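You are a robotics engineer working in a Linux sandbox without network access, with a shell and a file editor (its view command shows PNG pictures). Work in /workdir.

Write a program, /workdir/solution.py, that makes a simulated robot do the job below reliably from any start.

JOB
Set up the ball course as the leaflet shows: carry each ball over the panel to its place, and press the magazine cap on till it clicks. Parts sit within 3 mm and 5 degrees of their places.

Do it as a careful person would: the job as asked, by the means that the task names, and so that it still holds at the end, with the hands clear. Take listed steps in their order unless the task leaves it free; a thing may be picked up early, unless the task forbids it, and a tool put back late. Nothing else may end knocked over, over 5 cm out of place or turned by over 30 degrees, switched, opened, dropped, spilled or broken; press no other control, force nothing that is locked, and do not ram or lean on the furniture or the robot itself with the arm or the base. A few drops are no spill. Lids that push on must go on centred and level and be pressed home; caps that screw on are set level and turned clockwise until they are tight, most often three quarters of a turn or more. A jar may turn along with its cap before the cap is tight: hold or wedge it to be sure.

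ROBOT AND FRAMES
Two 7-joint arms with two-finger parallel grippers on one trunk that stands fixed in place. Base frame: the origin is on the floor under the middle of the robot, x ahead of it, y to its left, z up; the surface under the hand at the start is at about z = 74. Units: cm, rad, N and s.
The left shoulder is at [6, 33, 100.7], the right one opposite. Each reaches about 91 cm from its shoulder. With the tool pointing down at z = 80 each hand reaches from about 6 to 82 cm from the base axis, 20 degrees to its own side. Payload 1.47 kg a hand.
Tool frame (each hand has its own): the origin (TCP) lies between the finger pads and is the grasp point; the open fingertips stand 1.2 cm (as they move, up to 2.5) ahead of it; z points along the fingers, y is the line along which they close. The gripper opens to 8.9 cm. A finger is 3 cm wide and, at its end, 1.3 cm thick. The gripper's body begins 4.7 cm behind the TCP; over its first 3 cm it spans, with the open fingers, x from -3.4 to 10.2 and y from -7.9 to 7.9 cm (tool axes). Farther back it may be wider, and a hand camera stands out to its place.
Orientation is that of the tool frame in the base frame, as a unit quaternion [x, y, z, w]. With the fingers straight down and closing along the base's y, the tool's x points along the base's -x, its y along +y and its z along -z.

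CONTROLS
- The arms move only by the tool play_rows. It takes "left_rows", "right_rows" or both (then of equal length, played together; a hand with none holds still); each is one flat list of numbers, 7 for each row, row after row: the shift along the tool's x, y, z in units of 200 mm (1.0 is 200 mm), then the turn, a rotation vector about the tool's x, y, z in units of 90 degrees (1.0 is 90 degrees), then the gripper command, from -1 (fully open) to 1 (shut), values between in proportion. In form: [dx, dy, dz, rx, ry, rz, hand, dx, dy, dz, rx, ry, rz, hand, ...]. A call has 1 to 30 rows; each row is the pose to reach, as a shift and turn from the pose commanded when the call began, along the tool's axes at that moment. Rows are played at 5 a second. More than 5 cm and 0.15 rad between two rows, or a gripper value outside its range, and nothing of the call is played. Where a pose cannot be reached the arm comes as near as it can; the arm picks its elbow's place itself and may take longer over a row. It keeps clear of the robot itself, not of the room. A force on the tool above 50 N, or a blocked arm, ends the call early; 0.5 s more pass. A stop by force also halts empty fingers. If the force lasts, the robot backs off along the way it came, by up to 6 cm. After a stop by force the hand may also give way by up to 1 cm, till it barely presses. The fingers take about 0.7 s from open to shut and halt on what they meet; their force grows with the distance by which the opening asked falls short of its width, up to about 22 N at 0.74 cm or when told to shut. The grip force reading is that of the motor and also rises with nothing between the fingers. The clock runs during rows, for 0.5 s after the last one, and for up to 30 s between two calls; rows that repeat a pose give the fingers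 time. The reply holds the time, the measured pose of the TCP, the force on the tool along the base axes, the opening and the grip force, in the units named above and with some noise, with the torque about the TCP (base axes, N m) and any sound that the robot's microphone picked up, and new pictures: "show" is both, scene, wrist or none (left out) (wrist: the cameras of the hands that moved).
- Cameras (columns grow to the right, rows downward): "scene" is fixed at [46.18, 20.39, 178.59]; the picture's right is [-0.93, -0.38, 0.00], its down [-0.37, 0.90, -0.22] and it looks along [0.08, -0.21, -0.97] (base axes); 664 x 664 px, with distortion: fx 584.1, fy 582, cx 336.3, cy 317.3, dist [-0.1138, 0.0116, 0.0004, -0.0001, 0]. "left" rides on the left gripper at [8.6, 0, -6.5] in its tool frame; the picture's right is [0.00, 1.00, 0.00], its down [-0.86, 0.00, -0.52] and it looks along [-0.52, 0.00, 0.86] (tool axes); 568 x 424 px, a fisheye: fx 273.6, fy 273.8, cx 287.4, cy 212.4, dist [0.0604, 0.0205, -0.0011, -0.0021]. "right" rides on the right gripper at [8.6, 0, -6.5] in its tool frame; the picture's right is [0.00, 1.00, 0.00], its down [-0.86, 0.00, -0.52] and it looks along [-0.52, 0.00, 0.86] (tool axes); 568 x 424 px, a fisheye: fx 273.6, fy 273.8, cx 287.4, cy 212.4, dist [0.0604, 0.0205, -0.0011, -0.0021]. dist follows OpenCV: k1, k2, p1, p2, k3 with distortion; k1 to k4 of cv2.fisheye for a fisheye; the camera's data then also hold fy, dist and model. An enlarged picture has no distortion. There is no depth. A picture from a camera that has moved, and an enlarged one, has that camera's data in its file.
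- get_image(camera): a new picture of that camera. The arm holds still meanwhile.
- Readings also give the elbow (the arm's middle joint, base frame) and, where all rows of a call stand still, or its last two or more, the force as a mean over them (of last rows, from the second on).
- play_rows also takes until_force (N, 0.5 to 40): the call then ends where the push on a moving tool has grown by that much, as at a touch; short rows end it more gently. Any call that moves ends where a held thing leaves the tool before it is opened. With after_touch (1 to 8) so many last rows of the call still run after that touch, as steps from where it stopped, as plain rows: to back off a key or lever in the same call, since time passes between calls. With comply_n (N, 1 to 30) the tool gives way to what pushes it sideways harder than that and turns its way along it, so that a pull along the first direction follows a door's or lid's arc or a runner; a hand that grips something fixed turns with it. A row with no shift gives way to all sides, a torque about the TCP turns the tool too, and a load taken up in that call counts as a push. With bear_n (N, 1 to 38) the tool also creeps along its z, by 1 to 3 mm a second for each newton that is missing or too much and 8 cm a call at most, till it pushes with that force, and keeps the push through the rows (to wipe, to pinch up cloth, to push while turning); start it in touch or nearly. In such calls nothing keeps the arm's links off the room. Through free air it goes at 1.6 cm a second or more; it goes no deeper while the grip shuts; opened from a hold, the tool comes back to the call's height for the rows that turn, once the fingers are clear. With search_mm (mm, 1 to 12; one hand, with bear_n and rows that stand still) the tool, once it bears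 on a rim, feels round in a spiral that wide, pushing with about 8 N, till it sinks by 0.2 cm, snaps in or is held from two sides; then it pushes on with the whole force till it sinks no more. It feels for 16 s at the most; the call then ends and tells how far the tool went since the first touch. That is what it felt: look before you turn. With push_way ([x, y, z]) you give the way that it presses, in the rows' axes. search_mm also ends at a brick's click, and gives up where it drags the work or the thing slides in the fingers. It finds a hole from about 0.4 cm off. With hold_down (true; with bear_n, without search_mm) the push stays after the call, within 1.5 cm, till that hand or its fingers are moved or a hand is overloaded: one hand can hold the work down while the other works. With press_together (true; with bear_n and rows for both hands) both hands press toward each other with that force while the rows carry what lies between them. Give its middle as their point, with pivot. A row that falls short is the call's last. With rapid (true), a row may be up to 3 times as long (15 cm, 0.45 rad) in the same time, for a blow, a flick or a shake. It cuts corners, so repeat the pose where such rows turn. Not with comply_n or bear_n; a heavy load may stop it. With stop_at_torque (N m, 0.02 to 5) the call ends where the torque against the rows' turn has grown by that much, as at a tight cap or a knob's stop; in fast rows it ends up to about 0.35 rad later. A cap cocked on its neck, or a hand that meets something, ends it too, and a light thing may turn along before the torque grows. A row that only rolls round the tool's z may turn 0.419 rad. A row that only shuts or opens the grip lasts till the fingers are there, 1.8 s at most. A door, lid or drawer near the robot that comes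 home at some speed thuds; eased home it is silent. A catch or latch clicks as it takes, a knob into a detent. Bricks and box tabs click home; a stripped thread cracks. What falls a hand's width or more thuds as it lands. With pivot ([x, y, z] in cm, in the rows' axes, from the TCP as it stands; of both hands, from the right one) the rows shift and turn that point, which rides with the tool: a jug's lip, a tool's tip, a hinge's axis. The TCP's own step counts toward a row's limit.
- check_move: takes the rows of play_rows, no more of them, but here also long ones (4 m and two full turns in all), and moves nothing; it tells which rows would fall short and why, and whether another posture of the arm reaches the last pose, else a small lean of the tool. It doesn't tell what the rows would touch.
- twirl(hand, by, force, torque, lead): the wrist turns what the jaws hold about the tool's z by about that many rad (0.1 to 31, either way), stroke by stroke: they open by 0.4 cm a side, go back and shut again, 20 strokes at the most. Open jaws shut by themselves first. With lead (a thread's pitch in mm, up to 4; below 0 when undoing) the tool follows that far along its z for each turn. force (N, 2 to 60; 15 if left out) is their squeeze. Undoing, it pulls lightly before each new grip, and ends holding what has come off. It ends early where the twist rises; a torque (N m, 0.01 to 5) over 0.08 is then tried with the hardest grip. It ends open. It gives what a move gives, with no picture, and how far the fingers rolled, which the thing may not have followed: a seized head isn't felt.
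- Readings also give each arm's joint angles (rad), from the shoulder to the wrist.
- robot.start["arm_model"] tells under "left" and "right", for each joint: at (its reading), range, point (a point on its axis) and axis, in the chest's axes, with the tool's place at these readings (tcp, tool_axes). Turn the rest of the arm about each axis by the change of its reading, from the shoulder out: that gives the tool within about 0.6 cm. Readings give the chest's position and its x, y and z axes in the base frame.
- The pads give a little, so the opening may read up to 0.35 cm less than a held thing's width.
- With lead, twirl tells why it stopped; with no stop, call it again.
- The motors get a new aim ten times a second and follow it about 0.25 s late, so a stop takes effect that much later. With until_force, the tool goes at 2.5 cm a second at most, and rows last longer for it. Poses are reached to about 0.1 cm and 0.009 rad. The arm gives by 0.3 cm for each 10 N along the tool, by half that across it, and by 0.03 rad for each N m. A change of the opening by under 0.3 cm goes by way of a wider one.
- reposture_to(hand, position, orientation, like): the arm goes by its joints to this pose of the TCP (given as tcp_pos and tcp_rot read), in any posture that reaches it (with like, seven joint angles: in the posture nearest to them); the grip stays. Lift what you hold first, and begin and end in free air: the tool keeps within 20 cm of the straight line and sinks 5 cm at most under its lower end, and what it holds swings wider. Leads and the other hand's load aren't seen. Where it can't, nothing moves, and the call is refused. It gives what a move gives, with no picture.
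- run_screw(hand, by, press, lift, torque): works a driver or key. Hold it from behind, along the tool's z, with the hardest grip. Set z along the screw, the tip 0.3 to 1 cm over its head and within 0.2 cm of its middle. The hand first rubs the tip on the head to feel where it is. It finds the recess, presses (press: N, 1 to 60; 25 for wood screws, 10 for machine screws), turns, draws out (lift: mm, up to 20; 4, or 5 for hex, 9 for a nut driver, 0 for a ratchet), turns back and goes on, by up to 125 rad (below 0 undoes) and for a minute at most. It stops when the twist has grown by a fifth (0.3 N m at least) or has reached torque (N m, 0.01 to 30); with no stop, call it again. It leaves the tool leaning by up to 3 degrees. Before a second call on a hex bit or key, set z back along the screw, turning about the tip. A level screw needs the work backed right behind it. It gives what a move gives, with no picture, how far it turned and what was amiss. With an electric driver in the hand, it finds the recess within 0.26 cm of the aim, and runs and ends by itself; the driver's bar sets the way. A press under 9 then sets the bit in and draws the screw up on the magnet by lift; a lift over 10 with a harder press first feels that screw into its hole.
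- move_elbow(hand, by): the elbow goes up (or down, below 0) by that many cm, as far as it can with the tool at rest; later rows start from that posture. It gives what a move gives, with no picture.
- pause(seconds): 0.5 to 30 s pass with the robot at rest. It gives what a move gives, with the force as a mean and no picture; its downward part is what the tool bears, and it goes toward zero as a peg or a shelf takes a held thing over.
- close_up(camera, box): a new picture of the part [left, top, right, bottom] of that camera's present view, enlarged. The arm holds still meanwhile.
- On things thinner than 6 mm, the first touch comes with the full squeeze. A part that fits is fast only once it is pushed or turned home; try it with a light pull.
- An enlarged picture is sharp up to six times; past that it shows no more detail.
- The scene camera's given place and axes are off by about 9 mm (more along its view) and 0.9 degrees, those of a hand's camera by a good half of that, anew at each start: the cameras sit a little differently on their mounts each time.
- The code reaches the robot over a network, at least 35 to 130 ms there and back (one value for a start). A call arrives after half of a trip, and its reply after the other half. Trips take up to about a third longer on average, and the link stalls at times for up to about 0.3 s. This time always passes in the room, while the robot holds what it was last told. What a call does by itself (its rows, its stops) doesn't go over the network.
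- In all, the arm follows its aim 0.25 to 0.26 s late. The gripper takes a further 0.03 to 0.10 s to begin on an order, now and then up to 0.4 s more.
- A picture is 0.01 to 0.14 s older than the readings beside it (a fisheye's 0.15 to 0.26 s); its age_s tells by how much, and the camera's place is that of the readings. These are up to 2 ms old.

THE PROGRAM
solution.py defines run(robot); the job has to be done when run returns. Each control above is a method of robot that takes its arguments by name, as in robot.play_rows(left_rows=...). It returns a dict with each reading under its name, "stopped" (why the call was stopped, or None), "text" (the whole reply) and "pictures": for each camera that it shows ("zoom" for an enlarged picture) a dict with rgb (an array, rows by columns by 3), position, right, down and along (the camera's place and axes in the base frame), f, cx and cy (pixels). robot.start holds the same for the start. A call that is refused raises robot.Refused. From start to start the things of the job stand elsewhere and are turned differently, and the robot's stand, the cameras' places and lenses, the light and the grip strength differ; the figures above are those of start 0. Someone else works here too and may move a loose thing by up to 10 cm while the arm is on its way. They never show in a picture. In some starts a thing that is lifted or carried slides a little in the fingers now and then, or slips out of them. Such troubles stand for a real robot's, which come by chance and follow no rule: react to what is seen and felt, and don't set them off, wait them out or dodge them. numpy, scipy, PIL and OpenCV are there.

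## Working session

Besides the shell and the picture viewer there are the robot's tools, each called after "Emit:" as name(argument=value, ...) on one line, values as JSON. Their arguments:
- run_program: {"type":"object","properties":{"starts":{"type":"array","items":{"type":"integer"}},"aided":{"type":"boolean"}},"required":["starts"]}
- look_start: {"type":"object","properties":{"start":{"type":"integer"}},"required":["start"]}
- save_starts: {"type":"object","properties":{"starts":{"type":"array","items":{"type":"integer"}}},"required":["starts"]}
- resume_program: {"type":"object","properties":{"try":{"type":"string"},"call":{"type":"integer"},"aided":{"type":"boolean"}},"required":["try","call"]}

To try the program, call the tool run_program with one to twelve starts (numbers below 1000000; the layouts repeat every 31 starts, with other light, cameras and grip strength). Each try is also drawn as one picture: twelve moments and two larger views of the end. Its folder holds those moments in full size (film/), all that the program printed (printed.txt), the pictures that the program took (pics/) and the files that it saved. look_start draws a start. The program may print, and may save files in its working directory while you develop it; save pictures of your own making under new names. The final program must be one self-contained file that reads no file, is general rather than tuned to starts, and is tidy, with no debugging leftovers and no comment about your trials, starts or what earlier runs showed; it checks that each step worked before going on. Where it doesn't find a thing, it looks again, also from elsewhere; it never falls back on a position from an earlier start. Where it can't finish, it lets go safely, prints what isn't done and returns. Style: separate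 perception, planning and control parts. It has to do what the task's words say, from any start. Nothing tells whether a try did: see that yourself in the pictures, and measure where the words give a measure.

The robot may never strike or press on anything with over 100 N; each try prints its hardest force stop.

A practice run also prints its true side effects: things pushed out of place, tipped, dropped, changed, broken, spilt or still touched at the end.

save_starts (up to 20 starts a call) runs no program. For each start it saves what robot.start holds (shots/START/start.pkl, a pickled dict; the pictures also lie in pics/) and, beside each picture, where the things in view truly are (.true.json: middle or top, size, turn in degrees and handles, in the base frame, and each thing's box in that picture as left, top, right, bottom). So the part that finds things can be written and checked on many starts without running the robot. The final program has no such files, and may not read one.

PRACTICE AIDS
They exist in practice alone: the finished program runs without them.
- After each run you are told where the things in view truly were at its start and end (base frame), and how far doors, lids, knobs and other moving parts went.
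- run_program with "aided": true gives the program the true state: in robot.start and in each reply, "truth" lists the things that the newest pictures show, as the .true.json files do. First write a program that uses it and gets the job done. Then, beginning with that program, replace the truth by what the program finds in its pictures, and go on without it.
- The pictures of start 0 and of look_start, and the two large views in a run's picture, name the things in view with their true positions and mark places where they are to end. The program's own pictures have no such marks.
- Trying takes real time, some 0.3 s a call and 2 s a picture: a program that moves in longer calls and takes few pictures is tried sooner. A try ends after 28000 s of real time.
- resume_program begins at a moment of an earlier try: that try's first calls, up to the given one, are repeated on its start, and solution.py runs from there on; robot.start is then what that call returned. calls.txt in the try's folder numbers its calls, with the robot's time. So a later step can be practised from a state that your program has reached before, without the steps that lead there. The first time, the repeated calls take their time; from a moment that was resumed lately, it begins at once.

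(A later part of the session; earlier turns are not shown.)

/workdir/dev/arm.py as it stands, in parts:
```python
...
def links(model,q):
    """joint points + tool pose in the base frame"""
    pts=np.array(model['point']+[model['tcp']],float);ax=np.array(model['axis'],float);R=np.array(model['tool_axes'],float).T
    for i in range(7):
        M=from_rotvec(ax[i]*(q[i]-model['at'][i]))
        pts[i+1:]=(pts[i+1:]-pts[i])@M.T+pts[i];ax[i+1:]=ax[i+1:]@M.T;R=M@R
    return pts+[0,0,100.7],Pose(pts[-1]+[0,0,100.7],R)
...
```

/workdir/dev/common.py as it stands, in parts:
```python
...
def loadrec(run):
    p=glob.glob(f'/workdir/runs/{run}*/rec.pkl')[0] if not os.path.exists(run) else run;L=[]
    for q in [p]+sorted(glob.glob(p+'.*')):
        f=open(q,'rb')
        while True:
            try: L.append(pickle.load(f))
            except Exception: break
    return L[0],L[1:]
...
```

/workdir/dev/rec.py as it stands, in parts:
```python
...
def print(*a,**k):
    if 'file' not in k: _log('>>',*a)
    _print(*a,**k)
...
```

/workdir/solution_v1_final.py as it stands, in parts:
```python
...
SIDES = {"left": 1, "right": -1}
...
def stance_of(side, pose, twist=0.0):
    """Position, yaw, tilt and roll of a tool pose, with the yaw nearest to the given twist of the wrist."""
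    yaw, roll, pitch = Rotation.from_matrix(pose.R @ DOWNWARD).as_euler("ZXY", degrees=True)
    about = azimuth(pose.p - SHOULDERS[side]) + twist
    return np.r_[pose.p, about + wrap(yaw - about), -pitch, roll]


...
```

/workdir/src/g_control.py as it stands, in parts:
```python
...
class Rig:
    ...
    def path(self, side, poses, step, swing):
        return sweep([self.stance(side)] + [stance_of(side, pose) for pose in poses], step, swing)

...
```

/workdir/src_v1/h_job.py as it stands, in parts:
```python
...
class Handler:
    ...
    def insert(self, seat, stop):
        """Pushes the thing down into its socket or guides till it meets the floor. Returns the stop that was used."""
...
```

```bash
cd /workdir; cat dev/rec.py; cat dev/common.py | head -60; cat dev/unw.py; cat dev/ed.py
```

```text
# ---- development recorder ----
import pickle, time
np.set_printoptions(suppress=True,precision=2,linewidth=200)
class _Rec:
    def __init__(s, robot):
        s.r = robot; s.start = robot.start; s.Refused = robot.Refused; s.f = open('rec.pkl', 'wb'); s.n = 0; s.clock=0
        pickle.dump(dict(robot.start), s.f)
    def __getattr__(s, name):
        def call(**k):
            try: out = getattr(s.r, name)(**k)
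            except s.Refused as e:
                pickle.dump((name, k, {'refused': str(e)}), s.f); s.f.flush(); raise
            s.n += 1; s.clock=out.get('clock',s.clock)
            if out.get('heard') or out.get('stopped'): _log('   call',name,out.get('heard'),(out.get('stopped') or '')[:90])
            _truth(name,out)
            pickle.dump((name, k, dict(out)), s.f); s.f.flush()
            if s.f.tell()>30e6: s.f=open('rec.pkl.%04d'%s.n,'wb')
            return out
        return call
_J=[None];_T={}
_NAMES={PLATE:'hurdle plate',TUBE:'magazine tube',CAP:'magazine cap',SHORT_STAND:'short ball stand',TALL_STAND:'tall ball stand'}
def _mid(th): lo,hi=th.solids.bounds();return (lo+hi)/2
def _true(th,near,out=None):
    L=[t for t in (out or _T.get('last',{})).get('truth',[]) if t['name']==_NAMES.get(th,'practice ball')]
    return min(L,key=lambda t:np.linalg.norm(t['centre']-near)) if L else None
def _truth(name,out):
    if 'truth' not in out: return
    _T['last']=out
    h=_J[0] and _J[0].handler
    if not h or h.thing is None or _J[0].rig.asked_opening[h.side]>0 or h.side+'_tcp_pos' not in out:
        if not h or h.thing is None: _T.pop('g',None)
        return
    tool=Pose(out[h.side+'_tcp_pos'],Rotation.from_quat(out[h.side+'_tcp_rot']).as_matrix())
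    t=_true(h.thing,(tool@h.grip)(_mid(h.thing)),out)
    if t is None: return
    g=tool.inverse()(t['centre']);old=_T.setdefault('g',h.grip(_mid(h.thing)))
    if np.linalg.norm(g-old)>0.16:
        _log('   TRUE slide',h.thing,((g-old)*10).round(1),'tilt',t['tilt'],'at',t['centre'],'open',out[h.side+'_opening']);_T['g']=g
def _terr(th,pose):
    t=_true(th,pose(_mid(th))) if th in PARTS else None
    return ' TERR %s t%s'%(((pose(_mid(th))-t['centre'])*10).round(1),t['tilt']) if t else ''
_R=[None];_LOG=[None]
def _log(*a):
    if _LOG[0] is None: _LOG[0]=open('dev.log','w')
    print('%3d %3d'%(_R[0].n,_R[0].clock),*a,file=_LOG[0]);_LOG[0].flush()
def _pe(a,b): return '%s %s'%(((a.p-b.p)*10).round(1),(rotvec(a.R@b.R.T)*1000).round())
def _wrap(owner,name,fmt):
    f=owner[name] if isinstance(owner,dict) else getattr(owner,name)
    def g(*a,**k):
        out=f(*a,**k);t=fmt(out,*a,**k)
        if t: _log(t)
        return out
    owner.__setitem__(name,g) if isinstance(owner,dict) else setattr(owner,name,g)
_wrap(Table,'examine',lambda o,self,th,gs,vs,*a,**k:'   ex %s %dv%s %.2f %.2f %s at %s'%(th,len(vs),'' if vs[0].plain else 'z',o.edges,o.colours,_pe(o.pose,gs[0]),o.pose.p)+_terr(th,o.pose))
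_wrap(globals(),'plan_transfer',lambda o,tab,seat,*a,**k:not k and 'PLAN %s '%seat.thing+('%s %.1f gap %.2f %s %s'%(o.side,o.cost,o.pick.gap,stance_of(o.side,o.pick.tool).round(),stance_of(o.side,o.place.tool).round()) if o else 'NONE'))
_wrap(Lookout,'measure_grip',lambda o,self,side,th,g:'  grip %s %s open %.2f'%(o.p,_pe(o,g),self.rig.opening(side)))
_wrap(Table,'colour_of',lambda o,self,v,pts:'  peek %s %s'%(o,dict((c,round(float(x),2)) for c,x in zip(COLOURS,colours_at([v],self.panel,pts).mean(0)) if x>.05)))
_wrap(Lookout,'watch',lambda o,self,side,*a:'  watch %s %s'%(self.watcher,stance_of(side,self.rig.tool(side)).round()))
_wrap(Rig,'can_follow',lambda o,self,side,poses:not o and '  CANNOT %s %s'%(side,stance_of(side,poses[0]).round()))
_wrap(globals(),'plan_clearing',lambda o,*a:o and 'CLEAR %s %s'%(o.thing,o.pose.p))
_wrap(Handler,'height_over',lambda o,self,seat:'  over %s F %s'%(((self.rig.tool(self.side)(self.grip.p)-seat.pose.p)*10).round(1),np.array(self.rig.readings[self.side+'_ft_force'])))
_wrap(Lookout,'check_around',lambda o,*a:o and 'MOVED %s'%o)
_ji=Job.__init__
def _jinit(self,r): _ji(self,r);_J[0]=self
Job.__init__=_jinit
import sys
_S=[None]
def _state(o,self,camera,picture):
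    j=_J[0]
    if j is None or j.table is None: return
    if _S[0] is None: _S[0]=open('state.pkl','wb')
    f=sys._getframe();callers=[]
    while f: callers.append(f.f_code.co_name);f=f.f_back
    h=j.handler;P=lambda p:None if p is None else (p.p,p.R)
    pickle.dump(dict(n=_R[0].n,camera=camera,callers=callers[2:12],tool=P(o.tool),opening=o.opening,
        cams={n:(P(c.fault),np.mean(c.offsets,0) if c.offsets else None,c.table_colour) for n,c in self.cameras.items()},
        poses={t.name:P(p) for t,p in j.table.poses.items()},
        tools={s:(P(self.tool(s)),self.opening(s)) for s in SIDES},
        held=h and h.thing and (h.side,h.thing.name,P(h.grip))),_S[0]);_S[0].flush()
_wrap(Rig,'view',_state)
_print=print
def print(*a,**k):
    if 'file' not in k: _log('>>',*a)
    _print(*a,**k)
_attempt=attempt
def attempt(action,*a):
    def f(*a):
        try: action(*a)
        except Setback: raise
        except Exception:
            import traceback;_log('>> CRASH',traceback.format_exc());raise
    return _attempt(f,*a)
_run = run
def run(robot):
    t = time.time(); c = time.process_time();_R[0]=_Rec(robot)
    try: _run(_R[0])
    finally: print('real %.0f cpu %.0f' % (time.time() - t, time.process_time() - c))
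_wrap(Rig,'stretch',lambda o,self,side:'>> UNWIND %s %s'%(side,np.array(self.readings[side+'_joint angles'])))
_wrap(Handler,'beyond_reach',lambda o,self,plan,seat:o and '>> BEYOND %s'%('pick' if o is plan.pick else 'place'))
import pickle,time,json,sys,glob,os
for f in sorted(glob.glob('/workdir/src/[a-f]_*.py')): exec(compile(open(f).read(),f,'exec'))
sys.path.insert(0,'/workdir/dev');from mont import mont
np.set_printoptions(suppress=True,precision=2,linewidth=200)
def loadlog(run):
    cams={n:Camera(n) for n in('scene','left','right')};V=[]
    for e in pickle.load(open(f'/workdir/runs/{run}/log.pkl','rb')):
        if 'pic' not in e: continue
        v=View(e['pic'],cams[e['cam']],None if e['tool'] is None else Pose(*e['tool']),e['opening']);v.tag=e['tag'];v.entry=e;V.append(v)
    return cams,V
def truth(start):
    T={}
    for c in ('scene','left','right'):
        for t in json.load(open(f'/workdir/shots/{start%31}/pics/000_{c}.true.json'))['things']: T[(t['name'],tuple(t['centre']))]=t
    return list(T.values())
def overlay(v,items,scale=1):
    im=cv2.resize(v.rgb,None,fx=scale,fy=scale,interpolation=cv2.INTER_CUBIC)
    for thing,pose in items:
        eye=pose.inverse()(v.pose.p);e=thing.outline(eye);vis=v.sees(pose(e.point))
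        if thing.cover is not None: vis&=~thing.cover.hides(e.point,eye)
        for u in (v.project(pose(e.point[vis]))+.5)*scale-.5: cv2.circle(im,(int(u[0]*16),int(u[1]*16)),11,(255,0,255),-1,cv2.LINE_AA,4)
    return im

import re
BALLS=('black','white','red','green','orange')
def run_truth(run):
    """True poses at the start, by short names (from the saved shots of the same layout)."""
    n=int(run.split('start')[1])%31
    T={}
    for c in ('scene','left','right'):
        for t in json.load(open(f'/workdir/shots/{n}/pics/000_{c}.true.json'))['things']: T.setdefault(t['name'],{})[tuple(t['centre'])]=t
    return {k:list(v.values()) for k,v in T.items()}
def calibrated(run,cache=True):
    cams,V=loadlog(run)
    f=f'/workdir/runs/{run}/cal.pkl'
    if cache and os.path.exists(f):
        p,R,F=pickle.load(open(f,'rb'))
        for n,c in cams.items(): c.fault=Pose(*F[n])
        return Pose(p,R),V
    g=rough_panel(V[:3])[0]
    pose,ok=calibrate([v for v in V[3:] if v.tag[:4] in('wide','clos','zoom','scen')][:13],g)
    pickle.dump((pose.p,pose.R,{n:(c.fault.p,c.fault.R) for n,c in cams.items()}),open(f,'wb'))
    print(run,'calibrated',pose.p,round(azimuth(pose.R[:,0]),2),len(ok))
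    return pose,V
SURVEYS=[os.path.basename(r) for r in sorted(glob.glob('/workdir/runs/00[89]_*'))]
def loadrec(run):
    p=glob.glob(f'/workdir/runs/{run}*/rec.pkl')[0] if not os.path.exists(run) else run;L=[]
    for q in [p]+sorted(glob.glob(p+'.*')):
        f=open(q,'rb')
        while True:
            try: L.append(pickle.load(f))
            except Exception: break
    return L[0],L[1:]
def recpics(L):
    return [(i,k,p) for i,(n,a,r) in enumerate(L) for k,p in (r.get('pictures') or {}).items()]

THINGS={t.name:t for t in (PANEL,PARTS_RACK,BALL_RACK,LEAFLET,BINDER,*PARTS)}
TNAMES={PLATE:'hurdle plate',TUBE:'magazine tube',CAP:'magazine cap',SHORT_STAND:'short ball stand',TALL_STAND:'tall ball stand'}
def mid(th): lo,hi=th.solids.bounds();return (lo+hi)/2
class Case:

# ---- practice harness: unwinds from the postures that watching leaves ----
_rp=Rig.stretch
def _work(self):
    rig,L,table=self.rig,self.lookout,self.table
    real=rig.robot
    class Spy:
        Refused=real.Refused;start=real.start
        def __getattr__(s,n):
            if n!='reposture_to': return getattr(real,n)
            def f(**k):
                h=k['hand'];t0=rig.readings['clock'];_log('>> FROM',h,np.array(rig.readings[h+'_tcp_pos']).round(),np.array(rig.readings[h+'_joint angles']))
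                try: r=real.reposture_to(**k)
                except real.Refused as e: _log('>> REFUSED',str(e)[:200]);raise
                _log('>> TO',np.array(r[h+'_tcp_pos']).round(),'%.1f s'%(r['clock']-t0),r['stopped']);return r
            return f
    rig.robot=Spy()
    rng=np.random.default_rng(int(abs(rig.start_views()[0].pose.p[0])*100))
    for step in (STEPS[7],STEPS[6],STEPS[1],STEPS[0])*2:
        seat=step.seat(table)
        for side in ('right','left'):
            holder=stance(seat.pose.p+10*Z,rng.uniform(-60,60))
            tools=list(itertools.islice(plan_watch(table,side,seat,holder),4))
            if not tools: continue
            tool=tools[rng.integers(len(tools))]
            L.travel({side:tool})
            L.travel({side:stance((rng.uniform(28,45),SIDES[side]*rng.uniform(15,35),95),rng.uniform(-90,90),-10)})
            attempt(L.unwind,side,parking(side))
            _log('>> PARKED',L.is_parked(side))
Job.work=_work
def sub(f,a,b):
    f='/workdir/'+f;s=open(f).read();assert a in s,(f,a);open(f,'w').write(s.replace(a,b,1))
def between(f,a,b,new):
    """replaces from a up to (not including) b"""
    f='/workdir/'+f;s=open(f).read();i=s.index(a);j=s.index(b,i+1) if b else len(s);open(f,'w').write(s[:i]+new+s[j:])
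B,C,D,K,F,G,H=('src/%s.py'%n for n in ('b_things','c_views','d_find','e_kin','f_plan','g_control','h_job'))
def rep(f,a,b):
    s=open('/workdir/'+f).read();assert s.count(a)==1,(f,s.count(a),a);open('/workdir/'+f,'w').write(s.replace(a,b))
```

```bash
cd /workdir; cat > /tmp/a.py <<'E'
exec(open('/workdir/dev/common.py').read())
s,L=loadrec('041_start285')
n=0
for i,(name,k,r) in enumerate(L):
    if name=='reposture_to':
        prev=[x for x in L[:i] if 'right_tcp_pos' in x[2]][-1][2]
        h=k['hand']
        print(i,h,'from',np.round(prev[h+'_tcp_pos']),np.array(prev[h+'_joint angles']), 'goal',np.round(k['position']))
        print('    ', r.get('refused') or (np.round(r[h+'_tcp_pos']),np.array(r[h+'_joint angles']),r['stopped'],r['clock']))
E
python3 -c "import sys;sys.path.insert(0,'.');exec(open('/tmp/a.py').read())" | cut -c1-330; grep -E ">>|PLAN|CLEAR|CANNOT|watch|MOVED|TRUE slide" runs/041_start285/dev.log | cut -c1-170 | head -120
```

```text
203 right from [ 30. -46. 130.] [ 0.89 -0.76 -0.5   1.48 -0.5   2.13  0.17] goal [ 72. -33. 135.]
     (array([ 72., -33., 135.]), array([-0.37,  0.46,  0.89,  0.78,  2.33, -0.74, -2.76]), None, 330.2)
210 right from [ 30. -46. 118.] [ 0.92 -0.55 -0.79  1.69  2.73 -1.66 -3.05] goal [ 72. -33. 135.]
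     (array([ 72., -33., 135.]), array([ 0.53,  0.71, -1.69,  0.84, -1.55, -0.99,  2.57]), None, 348.8)
228 right from [ 30. -46. 121.] [-0.5  -0.19 -0.06  1.52 -3.06 -1.66  2.59] goal [ 72. -33. 135.]
     (array([ 72., -33., 135.]), array([ 0.43,  0.48, -1.02,  0.81, -2.22, -0.76,  2.71]), None, 372.7)
232 right from [ 30. -46. 121.] [-0.49 -0.19 -0.06  1.52 -3.07 -1.66  2.6 ] goal [ 72. -33. 135.]
     (array([ 72., -33., 135.]), array([ 0.43,  0.48, -1.04,  0.79, -2.21, -0.77,  2.72]), None, 409.9)
247 right from [ 30. -46. 120.] [-0.5  -0.19 -0.06  1.53 -3.06 -1.66  2.59] goal [ 72. -33. 135.]
     (array([ 72., -33., 135.]), array([ 0.43,  0.48, -1.03,  0.8 , -2.2 , -0.77,  2.71]), None, 432.0)
268 right from [ 30. -46. 121.] [-0.53 -0.19 -0.04  1.53 -3.05 -1.65  2.58] goal [ 72. -33. 135.]
     (array([ 72., -33., 135.]), array([ 0.42,  0.48, -1.03,  0.79, -2.21, -0.77,  2.72]), None, 470.4)
277 right from [ 30. -46. 120.] [-0.5  -0.19 -0.07  1.52 -3.05 -1.66  2.59] goal [ 72. -33. 135.]
     (array([ 72., -33., 135.]), array([ 0.44,  0.48, -1.05,  0.8 , -2.19, -0.77,  2.7 ]), None, 483.3)
292 right from [ 30. -46. 120.] [-0.52 -0.19 -0.05  1.53 -3.05 -1.66  2.59] goal [ 72. -33. 135.]
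     (array([ 72., -33., 135.]), array([ 0.42,  0.49, -1.04,  0.78, -2.2 , -0.77,  2.72]), None, 502.9)
315 right from [ 30. -46. 120.] [-0.73 -0.19  0.11  1.53 -3.02 -1.65  2.54] goal [ 72. -33. 135.]
     (array([ 72., -33., 135.]), array([ 0.41,  0.47, -0.98,  0.79, -2.26, -0.75,  2.73]), None, 542.9)
331 right from [ 30. -46. 121.] [-0.52 -0.18 -0.05  1.52 -3.05 -1.66  2.58] goal [ 72. -33. 135.]
     (array([ 72., -33., 135.]), array([ 0.41,  0.47, -1.  ,  0.79, -2.23, -0.76,  2.72]), None, 566.6)
351 right from [ 30. -46. 120.] [ 2.16  0.22 -2.85  1.56 -2.97 -1.65  2.48] goal [ 72. -33. 135.]
     (array([ 72., -33., 135.]), array([ 0.47,  0.5 , -1.14,  0.81, -2.1 , -0.79,  2.67]), None, 611.2)
360 right from [ 30. -46. 120.] [ 2.19  0.21 -2.88  1.56 -2.97 -1.65  2.48] goal [ 72. -33. 135.]
     (array([ 72., -33., 135.]), array([ 0.45,  0.49, -1.1 ,  0.81, -2.14, -0.78,  2.67]), None, 623.3)
369 right from [ 30. -46. 120.] [ 2.17  0.22 -2.86  1.55 -2.96 -1.65  2.47] goal [ 72. -33. 135.]
     (array([ 72., -33., 135.]), array([ 0.45,  0.5 , -1.1 ,  0.8 , -2.15, -0.78,  2.69]), None, 635.5)
378 right from [ 30. -46. 120.] [ 2.29  0.2  -2.95  1.55 -2.99 -1.65  2.5 ] goal [ 72. -33. 135.]
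     (array([ 72., -33., 135.]), array([ 0.45,  0.51, -1.13,  0.79, -2.11, -0.8 ,  2.68]), None, 648.3)
387 right from [ 30. -46. 120.] [ 2.17  0.22 -2.86  1.56 -2.97 -1.65  2.48] goal [ 72. -33. 135.]
     (array([ 72., -33., 135.]), array([ 0.47,  0.5 , -1.13,  0.82, -2.12, -0.78,  2.68]), None, 661.2)
395 right from [ 30. -46. 120.] [ 2.25  0.21 -2.92  1.55 -2.99 -1.65  2.51] goal [ 72. -33. 135.]
     (array([ 72., -33., 135.]), array([ 0.45,  0.5 , -1.12,  0.81, -2.12, -0.79,  2.68]), None, 672.8)
413 right from [ 30. -46. 120.] [-1.06 -0.22  0.34  1.56 -2.95 -1.65  2.45] goal [ 72. -33. 135.]
     (array([ 72., -33., 135.]), array([ 0.4 ,  0.48, -0.98,  0.78, -2.25, -0.76,  2.73]), None, 696.6)
443 right from [ 30. -46. 120.] [-1.01 -0.21  0.32  1.55 -2.97 -1.66  2.48] goal [ 72. -33. 135.]
     (array([ 72., -33., 135.]), array([ 0.41,  0.49, -1.03,  0.78, -2.2 , -0.78,  2.72]), None, 756.7)
452 right from [ 30. -46. 120.] [ 2.04  0.22 -2.76  1.56 -2.95 -1.65  2.44] goal [ 72. -33. 135.]
     (array([ 72., -33., 135.]), array([ 0.46,  0.51, -1.15,  0.81, -2.1 , -0.79,  2.68]), None, 769.8)
461 right from [ 30. -46. 120.] [ 2.41  0.2  -3.04  1.55 -3.01 -1.65  2.54] goal [ 72. -33. 135.]
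     (array([ 72., -33., 135.]), array([ 0.46,  0.49, -1.11,  0.83, -2.13, -0.77,  2.66]), None, 784.3)
470 right from [ 30. -46. 120.] [ 2.29  0.2  -2.95  1.54 -2.99 -1.65  2.5 ] goal [ 72. -33. 135.]
     (array([ 72., -33., 135.]), array([ 0.44,  0.51, -1.1 ,  0.79, -2.14, -0.79,  2.7 ]), None, 798.1)
479 right from [ 30. -46. 120.] [ 2.18  0.21 -2.87  1.56 -2.97 -1.65  2.47] goal [ 72. -33. 135.]
     (array([ 72., -33., 135.]), array([ 0.45,  0.5 , -1.12,  0.8 , -2.13, -0.78,  2.69]), None, 812.9)
487 right from [ 30. -46. 120.] [ 2.29  0.2  -2.95  1.55 -2.99 -1.66  2.5 ] goal [ 72. -33. 135.]
     (array([ 72., -33., 135.]), array([ 0.44,  0.49, -1.08,  0.81, -2.16, -0.77,  2.69]), None, 825.0)
505 right from [ 30. -46. 120.] [-1.   -0.21  0.3   1.55 -2.96 -1.66  2.47] goal [ 72. -33. 135.]
     (array([ 72., -33., 135.]), array([ 0.43,  0.5 , -1.07,  0.79, -2.16, -0.78,  2.69]), None, 852.2)
513 right from [ 30. -46. 120.] [-0.89 -0.19  0.23  1.54 -2.99 -1.66  2.5 ] goal [ 72. -33. 135.]
     (array([ 72., -33., 135.]), array([ 0.42,  0.49, -1.04,  0.78, -2.2 , -0.78,  2.72]), None, 875.8)
519 right from [ 30. -46. 120.] [ 2.17  0.21 -2.85  1.54 -2.97 -1.66  2.49] goal [ 72. -33. 135.]
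     (array([ 72., -33., 135.]), array([ 0.45,  0.5 , -1.1 ,  0.8 , -2.14, -0.78,  2.69]), None, 890.6)
535 right from [ 30. -46. 121.] [-0.5  -0.19 -0.07  1.52 -3.06 -1.65  2.59] goal [ 72. -33. 135.]
     (array([ 72., -33., 135.]), array([ 0.39,  0.48, -0.98,  0.77, -2.25, -0.77,  2.74]), None, 914.4)
548 right from [ 30. -46. 121.] [-0.46 -0.18 -0.08  1.52 -3.06 -1.65  2.61] goal [ 72. -33. 135.]
     (array([ 72., -33., 135.]), array([ 0.42,  0.47, -1.  ,  0.8 , -2.24, -0.75,  2.71]), None, 940.9)
566 right from [ 30. -46. 120.] [-1.03 -0.21  0.33  1.55 -2.96 -1.65  2.47] goal [ 72. -33. 135.]
     (array([ 72., -33., 135.]), array([ 0.44,  0.47, -1.04,  0.82, -2.19, -0.76,  2.69]), None, 968.8)
 22  24 PLAN hurdle plate right 0.1 gap 2.00 [38.  2. 83. 85. -0.  0.] [50.  0. 85.  0.  0. -0.]
 37  75   watch left [ 50.  23.  93. -90.  71.  -0.]
 51  95 PLAN tube left 0.0 gap 2.00 [ 43.  28.  85. -10.  -0.   0.] [ 50.  12.  89. -30.   0.  -0.]
 68 121   watch right [ 51. -11.  93.  90.  61.  -0.]
 80 135 PLAN black ball right 2.6 gap 1.01 [40. -9. 77.  0. -0.  0.] [50. 12. 93. 30. -0.  0.]
103 175 PLAN white ball left 1.2 gap 2.00 [ 33. -12.  77. -60.  -0.   0.] [ 50.  12.  93. -10.  -0.  -0.]
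127 213 PLAN red ball right 1.2 gap 1.86 [ 64. -11.  77.  50.  -0.   0.] [50. 12. 93. 30. -0.  0.]
150 249 PLAN cap left 0.6 gap 1.90 [61. 23. 77. 10. -0. -0.] [ 50.  12.  92. -10.  -0.  -0.]
166 276   watch right [ 51. -12.  94.  90.  71.  -0.]
171 285    TRUE slide cap [-0.4  0.  -4.9] tilt 2 at [50.8, 11.3, 89.9] open 5.43
176 291 PLAN short stand left 0.0 gap 1.95 [ 51.  25.  81. -10.   0.   0.] [ 47. -11.  85. -50.   0.  -0.]
186 302 PLAN short stand left 0.0 gap 1.94 [ 51.  25.  81. -10.  -0.   0.] [ 47. -11.  85. -50.   0.  -0.]
192 305 MOVED [short stand]
192 305 PLAN short stand left 0.9 gap 1.48 [ 28.  30.  81. -10.   0.  -0.] [ 47. -11.  85. -50.   0.  -0.]
198 309 MOVED [short stand]
198 309 PLAN short stand right 5.2 gap -0.51 [ 35.  28.  77. -10.  67.   0.] [ 47. -11.  85.  30. -10.  -0.]
201 318   CANNOT right [ 35.  28.  77. -10.  67.   0.]
201 318 >> BEYOND pick
204 330 >> UNWIND right [-0.37  0.46  0.89  0.78  2.33 -0.74 -2.76]
206 332   CANNOT right [ 35.  28.  77. -10.  67.   0.]
206 332 >> BEYOND pick
206 332 PLAN short stand NONE
206 332 >> Setback: no hand can take the short stand to its place.
211 348 >> UNWIND right [ 0.53  0.71 -1.69  0.84 -1.55 -0.99  2.57]
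229 372 >> UNWIND right [ 0.43  0.48 -1.02  0.81 -2.22 -0.76  2.71]
231 376 CLEAR short stand [48.48 30.   73.99]
231 376 PLAN short stand left 3.0 gap -0.48 [ 42.  27.  77. -13.  -7.   0.] [ 48.  31.  81. -60.  70.   0.]
233 409 >> UNWIND right [ 0.43  0.48 -1.04  0.79 -2.21 -0.77  2.72]
248 432 >> UNWIND right [ 0.43  0.48 -1.03  0.8  -2.2  -0.77  2.71]
252 444   CANNOT right [29. 19. 91. 30. 61.  0.]
254 448   watch right [42.  8. 93. 75. 71.  0.]
266 461 PLAN short stand left 0.0 gap 2.00 [49. 30. 81. 20.  1.  0.] [ 47. -11.  85. -50.   0.  -0.]
269 470 >> UNWIND right [ 0.42  0.48 -1.03  0.79 -2.21 -0.77  2.72]
276 476 MOVED [tall stand]
276 476 PLAN short stand left 0.0 gap 2.00 [49. 30. 81. 20.  1.  0.] [ 47. -11.  85. -50.   0.  -0.]
278 483 >> UNWIND right [ 0.44  0.48 -1.05  0.8  -2.19 -0.77  2.7 ]
293 502 >> UNWIND right [ 0.42  0.49 -1.04  0.78 -2.2  -0.77  2.72]
298 517   watch right [ 46. -34.  93.  90.  71.   0.]
313 534 PLAN tall stand left 3.1 gap 2.00 [35. 28. 77. -8.  7.  0.] [  54.  -12.   88. -140.  -75.    0.]
316 542 >> UNWIND right [ 0.41  0.47 -0.98  0.79 -2.26 -0.75  2.73]
332 566 >> UNWIND right [ 0.41  0.47 -1.    0.79 -2.23 -0.76  2.72]
335 582   watch None [ 30. -46. 110.  -0.  10.  -0.]
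345 596 PLAN orange ball right 1.1 gap 2.00 [ 41. -45.  77. -20.  -0.   0.] [ 46. -11.  87.  19.   0.  -0.]
349 604   CANNOT right [ 41. -45.  77. -20.  -0.   0.]
349 604 >> BEYOND place
352 611 >> UNWIND right [ 0.47  0.5  -1.14  0.81 -2.1  -0.79  2.67]
355 613   CANNOT right [ 41. -45.  77. -20.  -0.   0.]
355 613 >> BEYOND place
355 613 PLAN orange ball right 1.2 gap 2.00 [ 41. -45.  77. -20.  -0.   0.] [ 46. -11.  87.  49.   0.  -0.]
358 616   CANNOT right [ 41. -45.  77. -20.  -0.   0.]
358 616 >> BEYOND place
361 623 >> UNWIND right [ 0.45  0.49 -1.1   0.81 -2.14 -0.78  2.67]
364 626   CANNOT right [ 41. -45.  77. -20.  -0.   0.]
364 626 >> BEYOND place
364 626 PLAN orange ball right 1.2 gap 2.00 [ 41. -45.  77. -20.  -0.   0.] [ 46. -11.  87.  -1.   0.   0.]
367 628   CANNOT right [ 41. -45.  77. -20.  -0.   0.]
367 628 >> BEYOND place
370 635 >> UNWIND right [ 0.45  0.5  -1.1   0.8  -2.15 -0.78  2.69]
373 638   CANNOT right [ 41. -45.  77. -20.  -0.   0.]
373 638 >> BEYOND place
373 638 PLAN orange ball right 1.3 gap 2.00 [ 41. -45.  77. -20.  -0.   0.] [ 46. -11.  87. -21.   0.   0.]
376 641   CANNOT right [ 41. -45.  77. -20.  -0.   0.]
376 641 >> BEYOND place
379 648 >> UNWIND right [ 0.45  0.51 -1.13  0.79 -2.11 -0.8   2.68]
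382 651   CANNOT right [ 41. -45.  77. -20.  -0.   0.]
382 651 >> BEYOND place
382 651 PLAN orange ball right 1.6 gap 2.00 [ 41. -45.  77. -20.  -0.   0.] [ 46. -11.  87. -51.   0.   0.]
385 654   CANNOT right [ 41. -45.  77. -20.  -0.   0.]
385 654 >> BEYOND place
388 661 >> UNWIND right [ 0.47  0.5  -1.13  0.82 -2.12 -0.78  2.68]
391 663   CANNOT right [ 41. -45.  77. -20.  -0.   0.]
391 663 >> BEYOND place
391 663 >> Setback: no hand can take the orange ball to its place.
396 672 >> UNWIND right [ 0.45  0.5  -1.12  0.81 -2.12 -0.79  2.68]
414 696 >> UNWIND right [ 0.4   0.48 -0.98  0.78 -2.25 -0.76  2.73]
416 700 PLAN orange ball right 1.9 gap 2.00 [ 41. -45.  77. -20.  -0.   0.] [ 46. -11.  87.  29.  18.  -0.]
438 745 PLAN green ball right 1.2 gap 1.95 [ 32. -23.  77.  10.  -0.   0.] [ 54. -11.  91.  40.   1.   0.]
441 750   CANNOT right [ 32. -23.  77.  10.  -0.   0.]
441 750 >> BEYOND place
444 756 >> UNWIND right [ 0.41  0.49 -1.03  0.78 -2.2  -0.78  2.72]
447 759   CANNOT right [ 32. -23.  77.  10.  -0.   0.]
447 759 >> BEYOND place
447 759 PLAN green ball right 1.3 gap 1.95 [ 32. -23.  77.  10.  -0.   0.] [ 54. -11.  91.  10.   1.   1.]
450 763   CANNOT right [ 32. -23.  77.  10.  -0.   0.]
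450 763 >> BEYOND place
453 769 >> UNWIND right [ 0.46  0.51 -1.15  0.81 -2.1  -0.79  2.68]
456 772   CANNOT right [ 32. -23.  77.  10.  -0.   0.]
456 772 >> BEYOND place
456 772 PLAN green ball right 1.3 gap 1.95 [ 32. -23.  77.  10.  -0.   0.] [ 54. -11.  91.  70.   1.  -0.]
459 777   CANNOT right [ 32. -23.  77.  10.  -0.   0.]
459 777 >> BEYOND place
462 784 >> UNWIND right [ 0.46  0.49 -1.11  0.83 -2.13 -0.77  2.66]
465 787   CANNOT right [ 32. -23.  77.  10.  -0.   0.]
465 787 >> BEYOND place
465 787 PLAN green ball right 1.3 gap 1.95 [ 32. -23.  77.  10.  -0.   0.] [ 54. -11.  91. -20.   0.   1.]
468 791   CANNOT right [ 32. -23.  77.  10.  -0.   0.]
468 791 >> BEYOND place
471 798 >> UNWIND right [ 0.44  0.51 -1.1   0.79 -2.14 -0.79  2.7 ]
474 800   CANNOT right [ 32. -23.  77.  10.  -0.   0.]
474 800 >> BEYOND place
474 800 PLAN green ball right 1.5 gap 1.95 [ 32. -23.  77.  10.  -0.   0.] [ 54. -11.  91. -40.   0.   1.]
477 806   CANNOT right [ 32. -23.  77.  10.  -0.   0.]
477 806 >> BEYOND place
480 812 >> UNWIND right [ 0.45  0.5  -1.12  0.8  -2.13 -0.78  2.69]
483 815   CANNOT right [ 32. -23.  77.  10.  -0.   0.]
483 815 >> BEYOND place
483 815 >> Setback: no hand can take the green ball to its place.
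488 825 >> UNWIND right [ 0.44  0.49 -1.08  0.81 -2.16 -0.77  2.69]
506 852 >> UNWIND right [ 0.43  0.5  -1.07  0.79 -2.16 -0.78  2.69]
508 855 PLAN green ball right 1.6 gap 1.89 [ 32. -23.  77.  10.  -0.   0.] [ 54. -11.  91. 100.   1.  -1.]
511 869   CANNOT right [ 32. -23.  77.  10.  -0.   0.]
511 869 >> BEYOND place
514 875 >> UNWIND right [ 0.42  0.49 -1.04  0.78 -2.2  -0.78  2.72]
517 878   CANNOT right [ 32. -23.  77.  10.  -0.   0.]
517 878 >> BEYOND place
517 878 PLAN green ball left 1.9 gap 1.62 [ 32. -23.  77. -30.  -0.   0.] [ 54. -11.  91. -60.   6.   1.]
520 890 >> UNWIND right [ 0.45  0.5  -1.1   0.8  -2.14 -0.78  2.69]
536 914 >> UNWIND right [ 0.39  0.48 -0.98  0.77 -2.25 -0.77  2.74]
549 940 >> UNWIND right [ 0.42  0.47 -1.    0.8  -2.24 -0.75  2.71]
567 968 >> UNWIND right [ 0.44  0.47 -1.04  0.82 -2.19 -0.76  2.69]
```

```bash
cd /workdir; grep -h "UNWIND" runs/03[7-9]*/dev.log runs/04*/dev.log | awk '{$1="";$2="";print}' | sed 's/[][]/ /g' | awk '{printf "%s %.1f %.1f %.1f %.1f %.1f %.1f %.1f\n",$3,$4,$5,$6,$7,$8,$9,$10}' | sort | uniq -c | sort -rn | head -50; ls runs | tail -50; cat src/e_kin.py | head -5; cat dev/arm.py
```

```text
     25 right 0.4 0.5 -1.0 0.8 -2.2 -0.8 2.7
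     23 right 0.5 0.5 -1.1 0.8 -2.1 -0.8 2.7
     17 left 0.4 0.5 -1.0 0.8 -2.2 -0.8 2.7
     15 left 0.5 0.5 -1.1 0.8 -2.1 -0.8 2.7
      7 left 0.5 0.5 -1.2 0.8 -2.1 -0.8 2.7
      6 right 0.4 0.5 -1.1 0.8 -2.2 -0.8 2.7
      5 left 0.5 0.5 -1.1 0.8 -2.2 -0.8 2.7
      5 left 0.4 0.5 -1.1 0.8 -2.2 -0.8 2.7
      3 right 0.5 0.5 -1.1 0.8 -2.2 -0.8 2.7
      2 right 0.6 0.7 -1.7 0.9 -1.5 -1.0 2.5
      2 right 0.5 0.7 -1.7 0.8 -1.6 -1.0 2.6
      2 right 0.5 0.6 -1.3 0.8 -1.9 -0.8 2.6
      2 right 0.5 0.5 -1.2 0.8 -2.1 -0.8 2.7
      2 right -0.4 0.5 0.9 0.8 2.4 -0.7 -2.8
      2 left 0.6 0.7 -1.7 0.9 -1.6 -1.0 2.5
      2 left 0.4 0.5 -1.1 0.8 -2.1 -0.8 2.7
      1 right 0.6 0.7 -1.7 0.9 -1.6 -1.0 2.5
      1 right 0.5 0.7 -1.7 0.9 -1.5 -1.0 2.6
      1 right 0.5 0.6 -1.4 0.8 -1.9 -0.9 2.6
      1 right 0.5 0.5 -1.1 0.8 -2.1 -0.8 2.6
      1 right 0.4 0.5 -1.1 0.8 -2.1 -0.8 2.7
      1 right 0.4 0.5 -1.0 0.8 -2.3 -0.8 2.7
      1 right -0.6 -0.0 0.6 1.7 0.0 0.1 -0.0
      1 right -0.4 0.5 1.0 0.8 2.3 -0.8 -2.8
      1 right -0.4 0.5 0.9 0.8 2.3 -0.7 -2.8
      1 right -0.4 0.4 0.8 0.8 2.4 -0.7 -2.8
      1 right -0.3 0.4 0.8 0.8 2.4 -0.7 -2.8
      1 left 0.6 0.7 -1.7 0.9 -1.5 -1.0 2.5
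      1 left 0.5 0.7 -1.7 0.8 -1.6 -1.0 2.6
      1 left 0.5 0.5 -1.2 0.8 -2.1 -0.8 2.6
      1 left 0.5 0.5 -1.1 0.8 -2.1 -0.8 2.6
      1 left 0.4 0.5 -1.0 0.8 -2.3 -0.8 2.7
      1 left -0.4 0.5 0.9 0.8 2.3 -0.7 -2.8
      1 left -0.4 0.5 0.9 0.8 2.3 -0.7 -2.7
035_start242
035_start243
035_start246
035_start247
035_start248
035_start252
036_start260
036_start261
036_start262
036_start263
036_start264
036_start265
036_start266
036_start267
036_start268
036_start269
036_start270
036_start271
037_start265
038_start265
039_start17
039_start2
039_start22
039_start25
039_start48
039_start53
040_start272
040_start273
040_start274
040_start275
040_start276
040_start277
040_start278
040_start279
040_start283
040_start287
040_start296
040_start301
041_start278
041_start280
041_start281
041_start282
041_start284
041_start285
041_start286
041_start288
041_start289
041_start290
041_start291
041_start292

# ======================================================================================
# Planning
# ======================================================================================

from common import *
def links(model,q):
    """joint points + tool pose in the base frame"""
    pts=np.array(model['point']+[model['tcp']],float);ax=np.array(model['axis'],float);R=np.array(model['tool_axes'],float).T
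    for i in range(7):
        M=from_rotvec(ax[i]*(q[i]-model['at'][i]))
        pts[i+1:]=(pts[i+1:]-pts[i])@M.T+pts[i];ax[i+1:]=ax[i+1:]@M.T;R=M@R
    return pts+[0,0,100.7],Pose(pts[-1]+[0,0,100.7],R)
def arm_gap(model,q,solids):
    p,t=links(model,q)
    line=np.vstack([np.linspace(p[i],p[i+1],8) for i in range(1,6)])
    hand=join([HAND_BODY,fingers(OPEN)]).placed(t).skin(2.5)
    return solids.distance(line).min()-6.5,solids.distance(hand).min()
```

```bash
cd /workdir; cat > /tmp/a.py <<'E'
exec(open('/workdir/dev/common.py').read())
s,L=loadrec('041_start285')
print(json.dumps(s['arm_model'],default=lambda o:np.round(o,3).tolist()))
print(s['chest position'],s['chest axes'])
for i,(name,k,r) in enumerate(L):
    if name=='reposture_to': print(k);print(r['text']);break
for i,(name,k,r) in enumerate(L):
    if name=='check_move' and 'short' in r['text']: print(i,r['text'][:600])
    if i>360:break
E
python3 -c "import sys;sys.path.insert(0,'.');exec(open('/tmp/a.py').read())" | cut -c1-2500
```

```text
{"left": {"at": [0.68574, -0.27629, -0.25377, 2.12878, -0.07138, 1.28142, -2.6796], "range": [[-3.05433, 3.05433], [-2.02458, 2.05949], [-3.05433, 3.05433], [-0.05236, 3.15905], [-3.05433, 3.05433], [-1.65806, 3.10669], [-3.05433, 3.05433]], "point": [[6.0, 33.0, 0.0], [6.0, 33.0, 0.0], [-0.18, 38.06, 28.19], [4.43, 35.98, 29.58], [36.04, 20.87, 27.21], [36.04, 20.87, 27.21], [42.85, 17.49, 17.51]], "axis": [[0.0, 0.0, -1.0], [0.6333, 0.7739, 0.0], [0.2111, -0.1727, -0.9621], [0.4261, 0.9021, -0.0685], [-0.858, 0.427, 0.2854], [0.4455, 0.8953, 0.0], [0.0001, 0.0, 1.0]], "slides": [false, false, false, false, false, false, false], "tcp": [42.85, 17.49, 2.53], "tool_axes": [[-1.0, -0.0003, 0.0001], [-0.0003, 1.0, 0.0], [-0.0001, 0.0, -1.0]]}, "right": {"at": [1.39557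, -0.55135, -0.784, 2.01655, -0.37961, 1.53781, -2.43718], "range": [[-3.05433, 3.05433], [-2.02458, 2.05949], [-3.05433, 3.05433], [-0.05236, 3.15905], [-3.05433, 3.05433], [-1.65806, 3.10669], [-3.05433, 3.05433]], "point": [[6.0, -33.0, 0.0], [6.0, -33.0, 0.0], [3.33, -48.11, 24.96], [7.53, -45.64, 26.91], [35.65, -25.51, 32.99], [35.65, -25.51, 32.99], [41.44, -20.58, 23.29]], "axis": [[0.0, 0.0, 1.0], [-0.9847, 0.1743, 0.0], [-0.0913, -0.5159, 0.8518], [-0.5925, 0.7156, 0.3699], [0.7615, 0.6473, -0.0326], [-0.6477, 0.7619, -0.0005], [0.0006, -0.0001, -1.0]], "slides": [false, false, false, false, false, false, false], "tcp": [41.45, -20.59, 8.31], "tool_axes": [[-1.0, -0.0001, -0.0006], [-0.0001, 1.0, -0.0001], [0.0006, -0.0001, -1.0]]}}
[0.01, -0.01, 100.7] [[1.0, 0.0004, 0.0], [-0.0004, 1.0, 0.0], [0.0, 0.0, 1.0]]
{'hand': 'right', 'position': [72.0, -33.0, 134.7], 'orientation': [0.7826081568524139, 0.0, 0.6225146366376195, 0.0], 'like': [0, 0, 0, 1.7, 0, 0.1, 0]}
clock: 330.2
left_tcp_pos: [30.17, 45.76, 109.83]
left_tcp_rot: [0.996, -0.003, 0.087, 0.0]
left_ft_force: [0.2, -0.1, 0.8]
left_torque: [0.01, 0.0, -0.03]
left_opening: 6.54
left_gripper_force: 0.0
left_joint angles: [-0.319, -0.838, -0.147, 2.372, -0.037, 1.443, -0.429]
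left_elbow: [-11.68, 28.06, 124.16]
right_tcp_pos: [72.07, -33.02, 134.72]
right_tcp_rot: [0.783, -0.001, 0.622, 0.001]
right_ft_force: [0.0, 0.1, -0.1]
right_torque: [0.0, -0.02, -0.01]
right_opening: 6.6
right_gripper_force: 0.0
right_joint angles: [-0.367, 0.461, 0.887, 0.775, 2.328, -0.742, -2.758]
right_elbow: [22.71, -34.95, 125.43]
chest position: [0.01, -0.01, 100.7]
chest axes: [[1.0, 0.0, 0.0], [0.0, 1.0, 0.0], [0.0, 0.0, 1.0]]
200 right hand would fall short: row 1, 2 (row 1: the arm would meet the other arm; short by 11.1 cm and 0.087 rad; no clear posture reaches the last pose from here; it does with the tool turned by [0.209, -0.035, 0.489] rad about the base axes)
205 right hand would fall short: row 1, 2 (row 1: the arm would meet the other arm; short by 14.8 cm and 0.035 rad; no clear posture reaches the last pose from here; it does with the tool turned by [0.209, -0.035, 0.489] rad about the base axes)
251 right hand would fall short: row 3, 4 (row 3: the arm would meet the robot's body; short by 11.6 cm and 0.175 rad; another posture of the arm reaches the last pose)
348 right hand would fall short: row 5 (row 5: joint 6, 7 at its end (1 is at the shoulder); short by 1.6 cm and 0.017 rad; another posture of the arm reaches the last pose)
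354 right hand would fall short: row 5 (row 5: joint 6, 7 at its end (1 is at the shoulder); short by 1.6 cm and 0.017 rad; another posture of the arm reaches the last pose)
357 right hand would fall short: row 5 (row 5: joint 6 at its end (1 is at the shoulder); short by 0.8 cm and 0.017 rad; another posture of the arm reaches the last pose)
```

```bash
cd /workdir; grep -n -B12 -A8 "reposture_to" solution_v1_final.py | head -60; grep  "UNWIND" runs/0[0-3]*/dev.log | grep -v 039_ | cut -c1-120 | tail -60; grep "0.1 " runs/03[7-9]*/dev.log runs/04*/dev.log | grep UNWIND
```

```text
1627-        with suppress(self.robot.Refused):
1628-            return "short" not in self.robot.check_move(**self.rows({side: steps}))["text"]
1629-        return True
1630-
1631-    def wrist_flipped(self, side):
1632-        return self.readings[side + "_joint angles"][5] < 0
1633-
1634-    def stretch(self, side):
1635-        """Stretches the arm out high, where wound-up joints can turn back to the middle of their ranges."""
1636-        pose = stance(SHOULDERS[side] + (66, 0, 34), 0, 77)
1637-        orientation = Rotation.from_matrix(pose.R).as_quat().tolist()
1638-        with suppress(self.robot.Refused):
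1639:            self.readings.update(self.robot.reposture_to(hand=side, position=pose.p.tolist(), orientation=orientation,
1640-                                                         like=[0, 0, 0, 1.7, 0, 0.1, 0]))
1641-
1642-    def play(self, steps, **options):
1643-        """Plays one call's rows, and counts the clicks that are heard."""
1644-        try:
1645-            reply = self.robot.play_rows(**self.rows(steps), **options)
1646-        except self.robot.Refused as refusal:
1647-            raise Setback(f"a move was refused ({refusal})") from refusal
runs/019_start115/dev.log: 56 128 >> UNWIND right [ 0.21 -0.   -0.21  1.71 -0.01  0.09  0.  ]
runs/019_start121/dev.log: 96 202 >> UNWIND left [ 0.12  0.   -0.12  1.71 -0.    0.09  0.01]
runs/019_start121/dev.log:185 385 >> UNWIND right [ 0.14  0.   -0.14  1.71  0.03  0.09 -0.03]
runs/020_start124/dev.log:345 755 >> UNWIND left [-0.41  0.    0.41  1.71 -0.02  0.09  0.02]
runs/020_start126/dev.log:129 298 >> UNWIND left [-0.21 -0.    0.21  1.71  0.02  0.09 -0.02]
runs/020_start126/dev.log:166 399 >> UNWIND left [-0.11  0.    0.11  1.71 -0.    0.08 -0.  ]
runs/020_start127/dev.log:261 573 >> UNWIND right [-0.04  0.    0.04  1.71  0.01  0.08 -0.01]
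runs/020_start129/dev.log:159 341 >> UNWIND left [-0.02  0.    0.02  1.71 -0.01  0.08  0.01]
runs/022_start139/dev.log:181 304 >> UNWIND right [-0.07 -0.    0.07  1.72  0.01  0.08 -0.01]
runs/022_start139/dev.log:210 360 >> UNWIND right [-0.04  0.    0.04  1.71 -0.02  0.08  0.02]
runs/022_start141/dev.log:233 361 >> UNWIND left [-0.1   0.    0.1   1.71  0.    0.09  0.  ]
runs/022_start141/dev.log:239 369 >> UNWIND left [ 0.54  1.39  1.75  1.16 -1.48  1.8   0.15]
runs/022_start141/dev.log:246 378 >> UNWIND left [-0.17 -0.    0.17  1.71  0.    0.09 -0.  ]
runs/022_start141/dev.log:253 391 >> UNWIND left [-0.22  0.    0.22  1.71  0.    0.08 -0.  ]
runs/022_start141/dev.log:260 406 >> UNWIND left [-0.16  0.    0.16  1.71 -0.01  0.09  0.01]
runs/022_start141/dev.log:286 445 >> UNWIND right [-0.45 -0.    0.45  1.71  0.01  0.08 -0.01]
runs/022_start144/dev.log:215 360 >> UNWIND right [-0.26  0.    0.26  1.71 -0.01  0.08  0.01]
runs/022_start146/dev.log:110 248 >> UNWIND left [ 0.12 -0.   -0.12  1.71  0.01  0.09 -0.01]
runs/022_start148/dev.log: 83 156 >> UNWIND right [ 0.13  0.   -0.12  1.71  0.02  0.09 -0.02]
runs/026_start165/dev.log:345 735 >> UNWIND right [ 0.47 -0.   -0.47  1.72  0.02  0.08 -0.02]
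runs/026_start167/dev.log:435 722 >> UNWIND left [-0.25  0.    0.25  1.71  0.    0.09 -0.  ]
runs/026_start167/dev.log:483 799 >> UNWIND left [ 0.49  0.   -0.49  1.71 -0.02  0.09  0.02]
runs/026_start167/dev.log:632 1074 >> UNWIND left [-0.06  0.    0.05  1.72 -0.02  0.08  0.02]
runs/026_start171/dev.log:299 501 >> UNWIND left [-0.12  0.    0.12  1.71 -0.02  0.09  0.02]
runs/026_start172/dev.log:311 531 >> UNWIND left [-0.14  0.    0.14  1.71 -0.    0.09  0.  ]
runs/027_start151/dev.log:210 415 >> UNWIND left [-0.25  0.    0.25  1.71 -0.01  0.09  0.02]
runs/032_start196/dev.log:238 436 >> UNWIND right [ 0.13 -0.   -0.13  1.71  0.02  0.09 -0.02]
runs/032_start208/dev.log: 59 127 >> UNWIND right [ 0.22 -0.   -0.21  1.71  0.02  0.09 -0.02]
runs/032_start208/dev.log:122 275 >> UNWIND left [ 0.2  -0.   -0.2   1.71 -0.    0.09  0.01]
runs/032_start208/dev.log:247 507 >> UNWIND left [-0.12 -0.    0.12  1.71  0.01  0.09 -0.  ]
runs/032_start208/dev.log:255 519 >> UNWIND left [ 0.06  0.   -0.06  1.71 -0.01  0.09  0.01]
runs/032_start208/dev.log:355 735 >> UNWIND left [-0.16  0.    0.15  1.71 -0.03  0.08  0.03]
runs/034_start219/dev.log:241 382 >> UNWIND right [ 0.26 -0.   -0.26  1.71 -0.    0.08  0.  ]
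runs/034_start230/dev.log:172 284 >> UNWIND right [ 0.1   0.   -0.1   1.71 -0.02  0.09  0.02]
runs/035_start239/dev.log: 55 122 >> UNWIND right [-0.11 -0.    0.11  1.72  0.    0.08 -0.01]
runs/035_start239/dev.log:114 266 >> UNWIND left [ 0.13  0.   -0.13  1.71 -0.    0.08  0.01]
runs/035_start242/dev.log:280 444 >> UNWIND right [ 0.39  0.   -0.39  1.71 -0.01  0.08  0.01]
runs/038_start265/dev.log:362 585 >> UNWIND right [-0.56 -0.    0.56  1.71  0.02  0.09 -0.02]
```

```bash
cd /workdir; cat > /tmp/a.py <<'E'
exec(open('/workdir/dev/common.py').read())
exec(open('/workdir/dev/arm.py').read().replace('from common import *',''))
s,L=loadrec('041_start285')
for side in SIDES:
  for q in ([0,0,0,1.7,0,0.1,0],[-0.6,0,0.6,1.7,0,0.1,0],[0.43,0.48,-1.03,0.8,-2.2,-0.77,2.71],[0,-.3,0,1.7,0,0.8,0]):
    p,t=links(s['arm_model'][side],q);print(side,q,stance_of(side,t))
E
python3 -c "import sys;sys.path.insert(0,'.');exec(open('/tmp/a.py').read())" | cut -c1-2500
```

```text
left [0, 0, 0, 1.7, 0, 0.1, 0] [ 71.98  33.   135.07  -0.01  76.87   0.01]
left [-0.6, 0, 0.6, 1.7, 0, 0.1, 0] [ 71.97  33.   135.07  -0.01  76.86   0.  ]
left [0.43, 0.48, -1.03, 0.8, -2.2, -0.77, 2.71] [ 71.92  32.58 134.61  -0.48  76.69  -0.52]
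left [0, -0.3, 0, 1.7, 0, 0.8, 0] [ 59.22  33.   135.32  -0.    53.95   0.  ]
right [0, 0, 0, 1.7, 0, 0.1, 0] [ 71.98 -32.98 135.07   0.01  76.87   0.  ]
right [-0.6, 0, 0.6, 1.7, 0, 0.1, 0] [ 71.97 -32.98 135.07   0.01  76.87   0.  ]
right [0.43, 0.48, -1.03, 0.8, -2.2, -0.77, 2.71] [ 71.91 -32.6  134.61   0.47  76.69   0.54]
right [0, -0.3, 0, 1.7, 0, 0.8, 0] [ 59.22 -32.98 135.32   0.01  53.95   0.  ]
```

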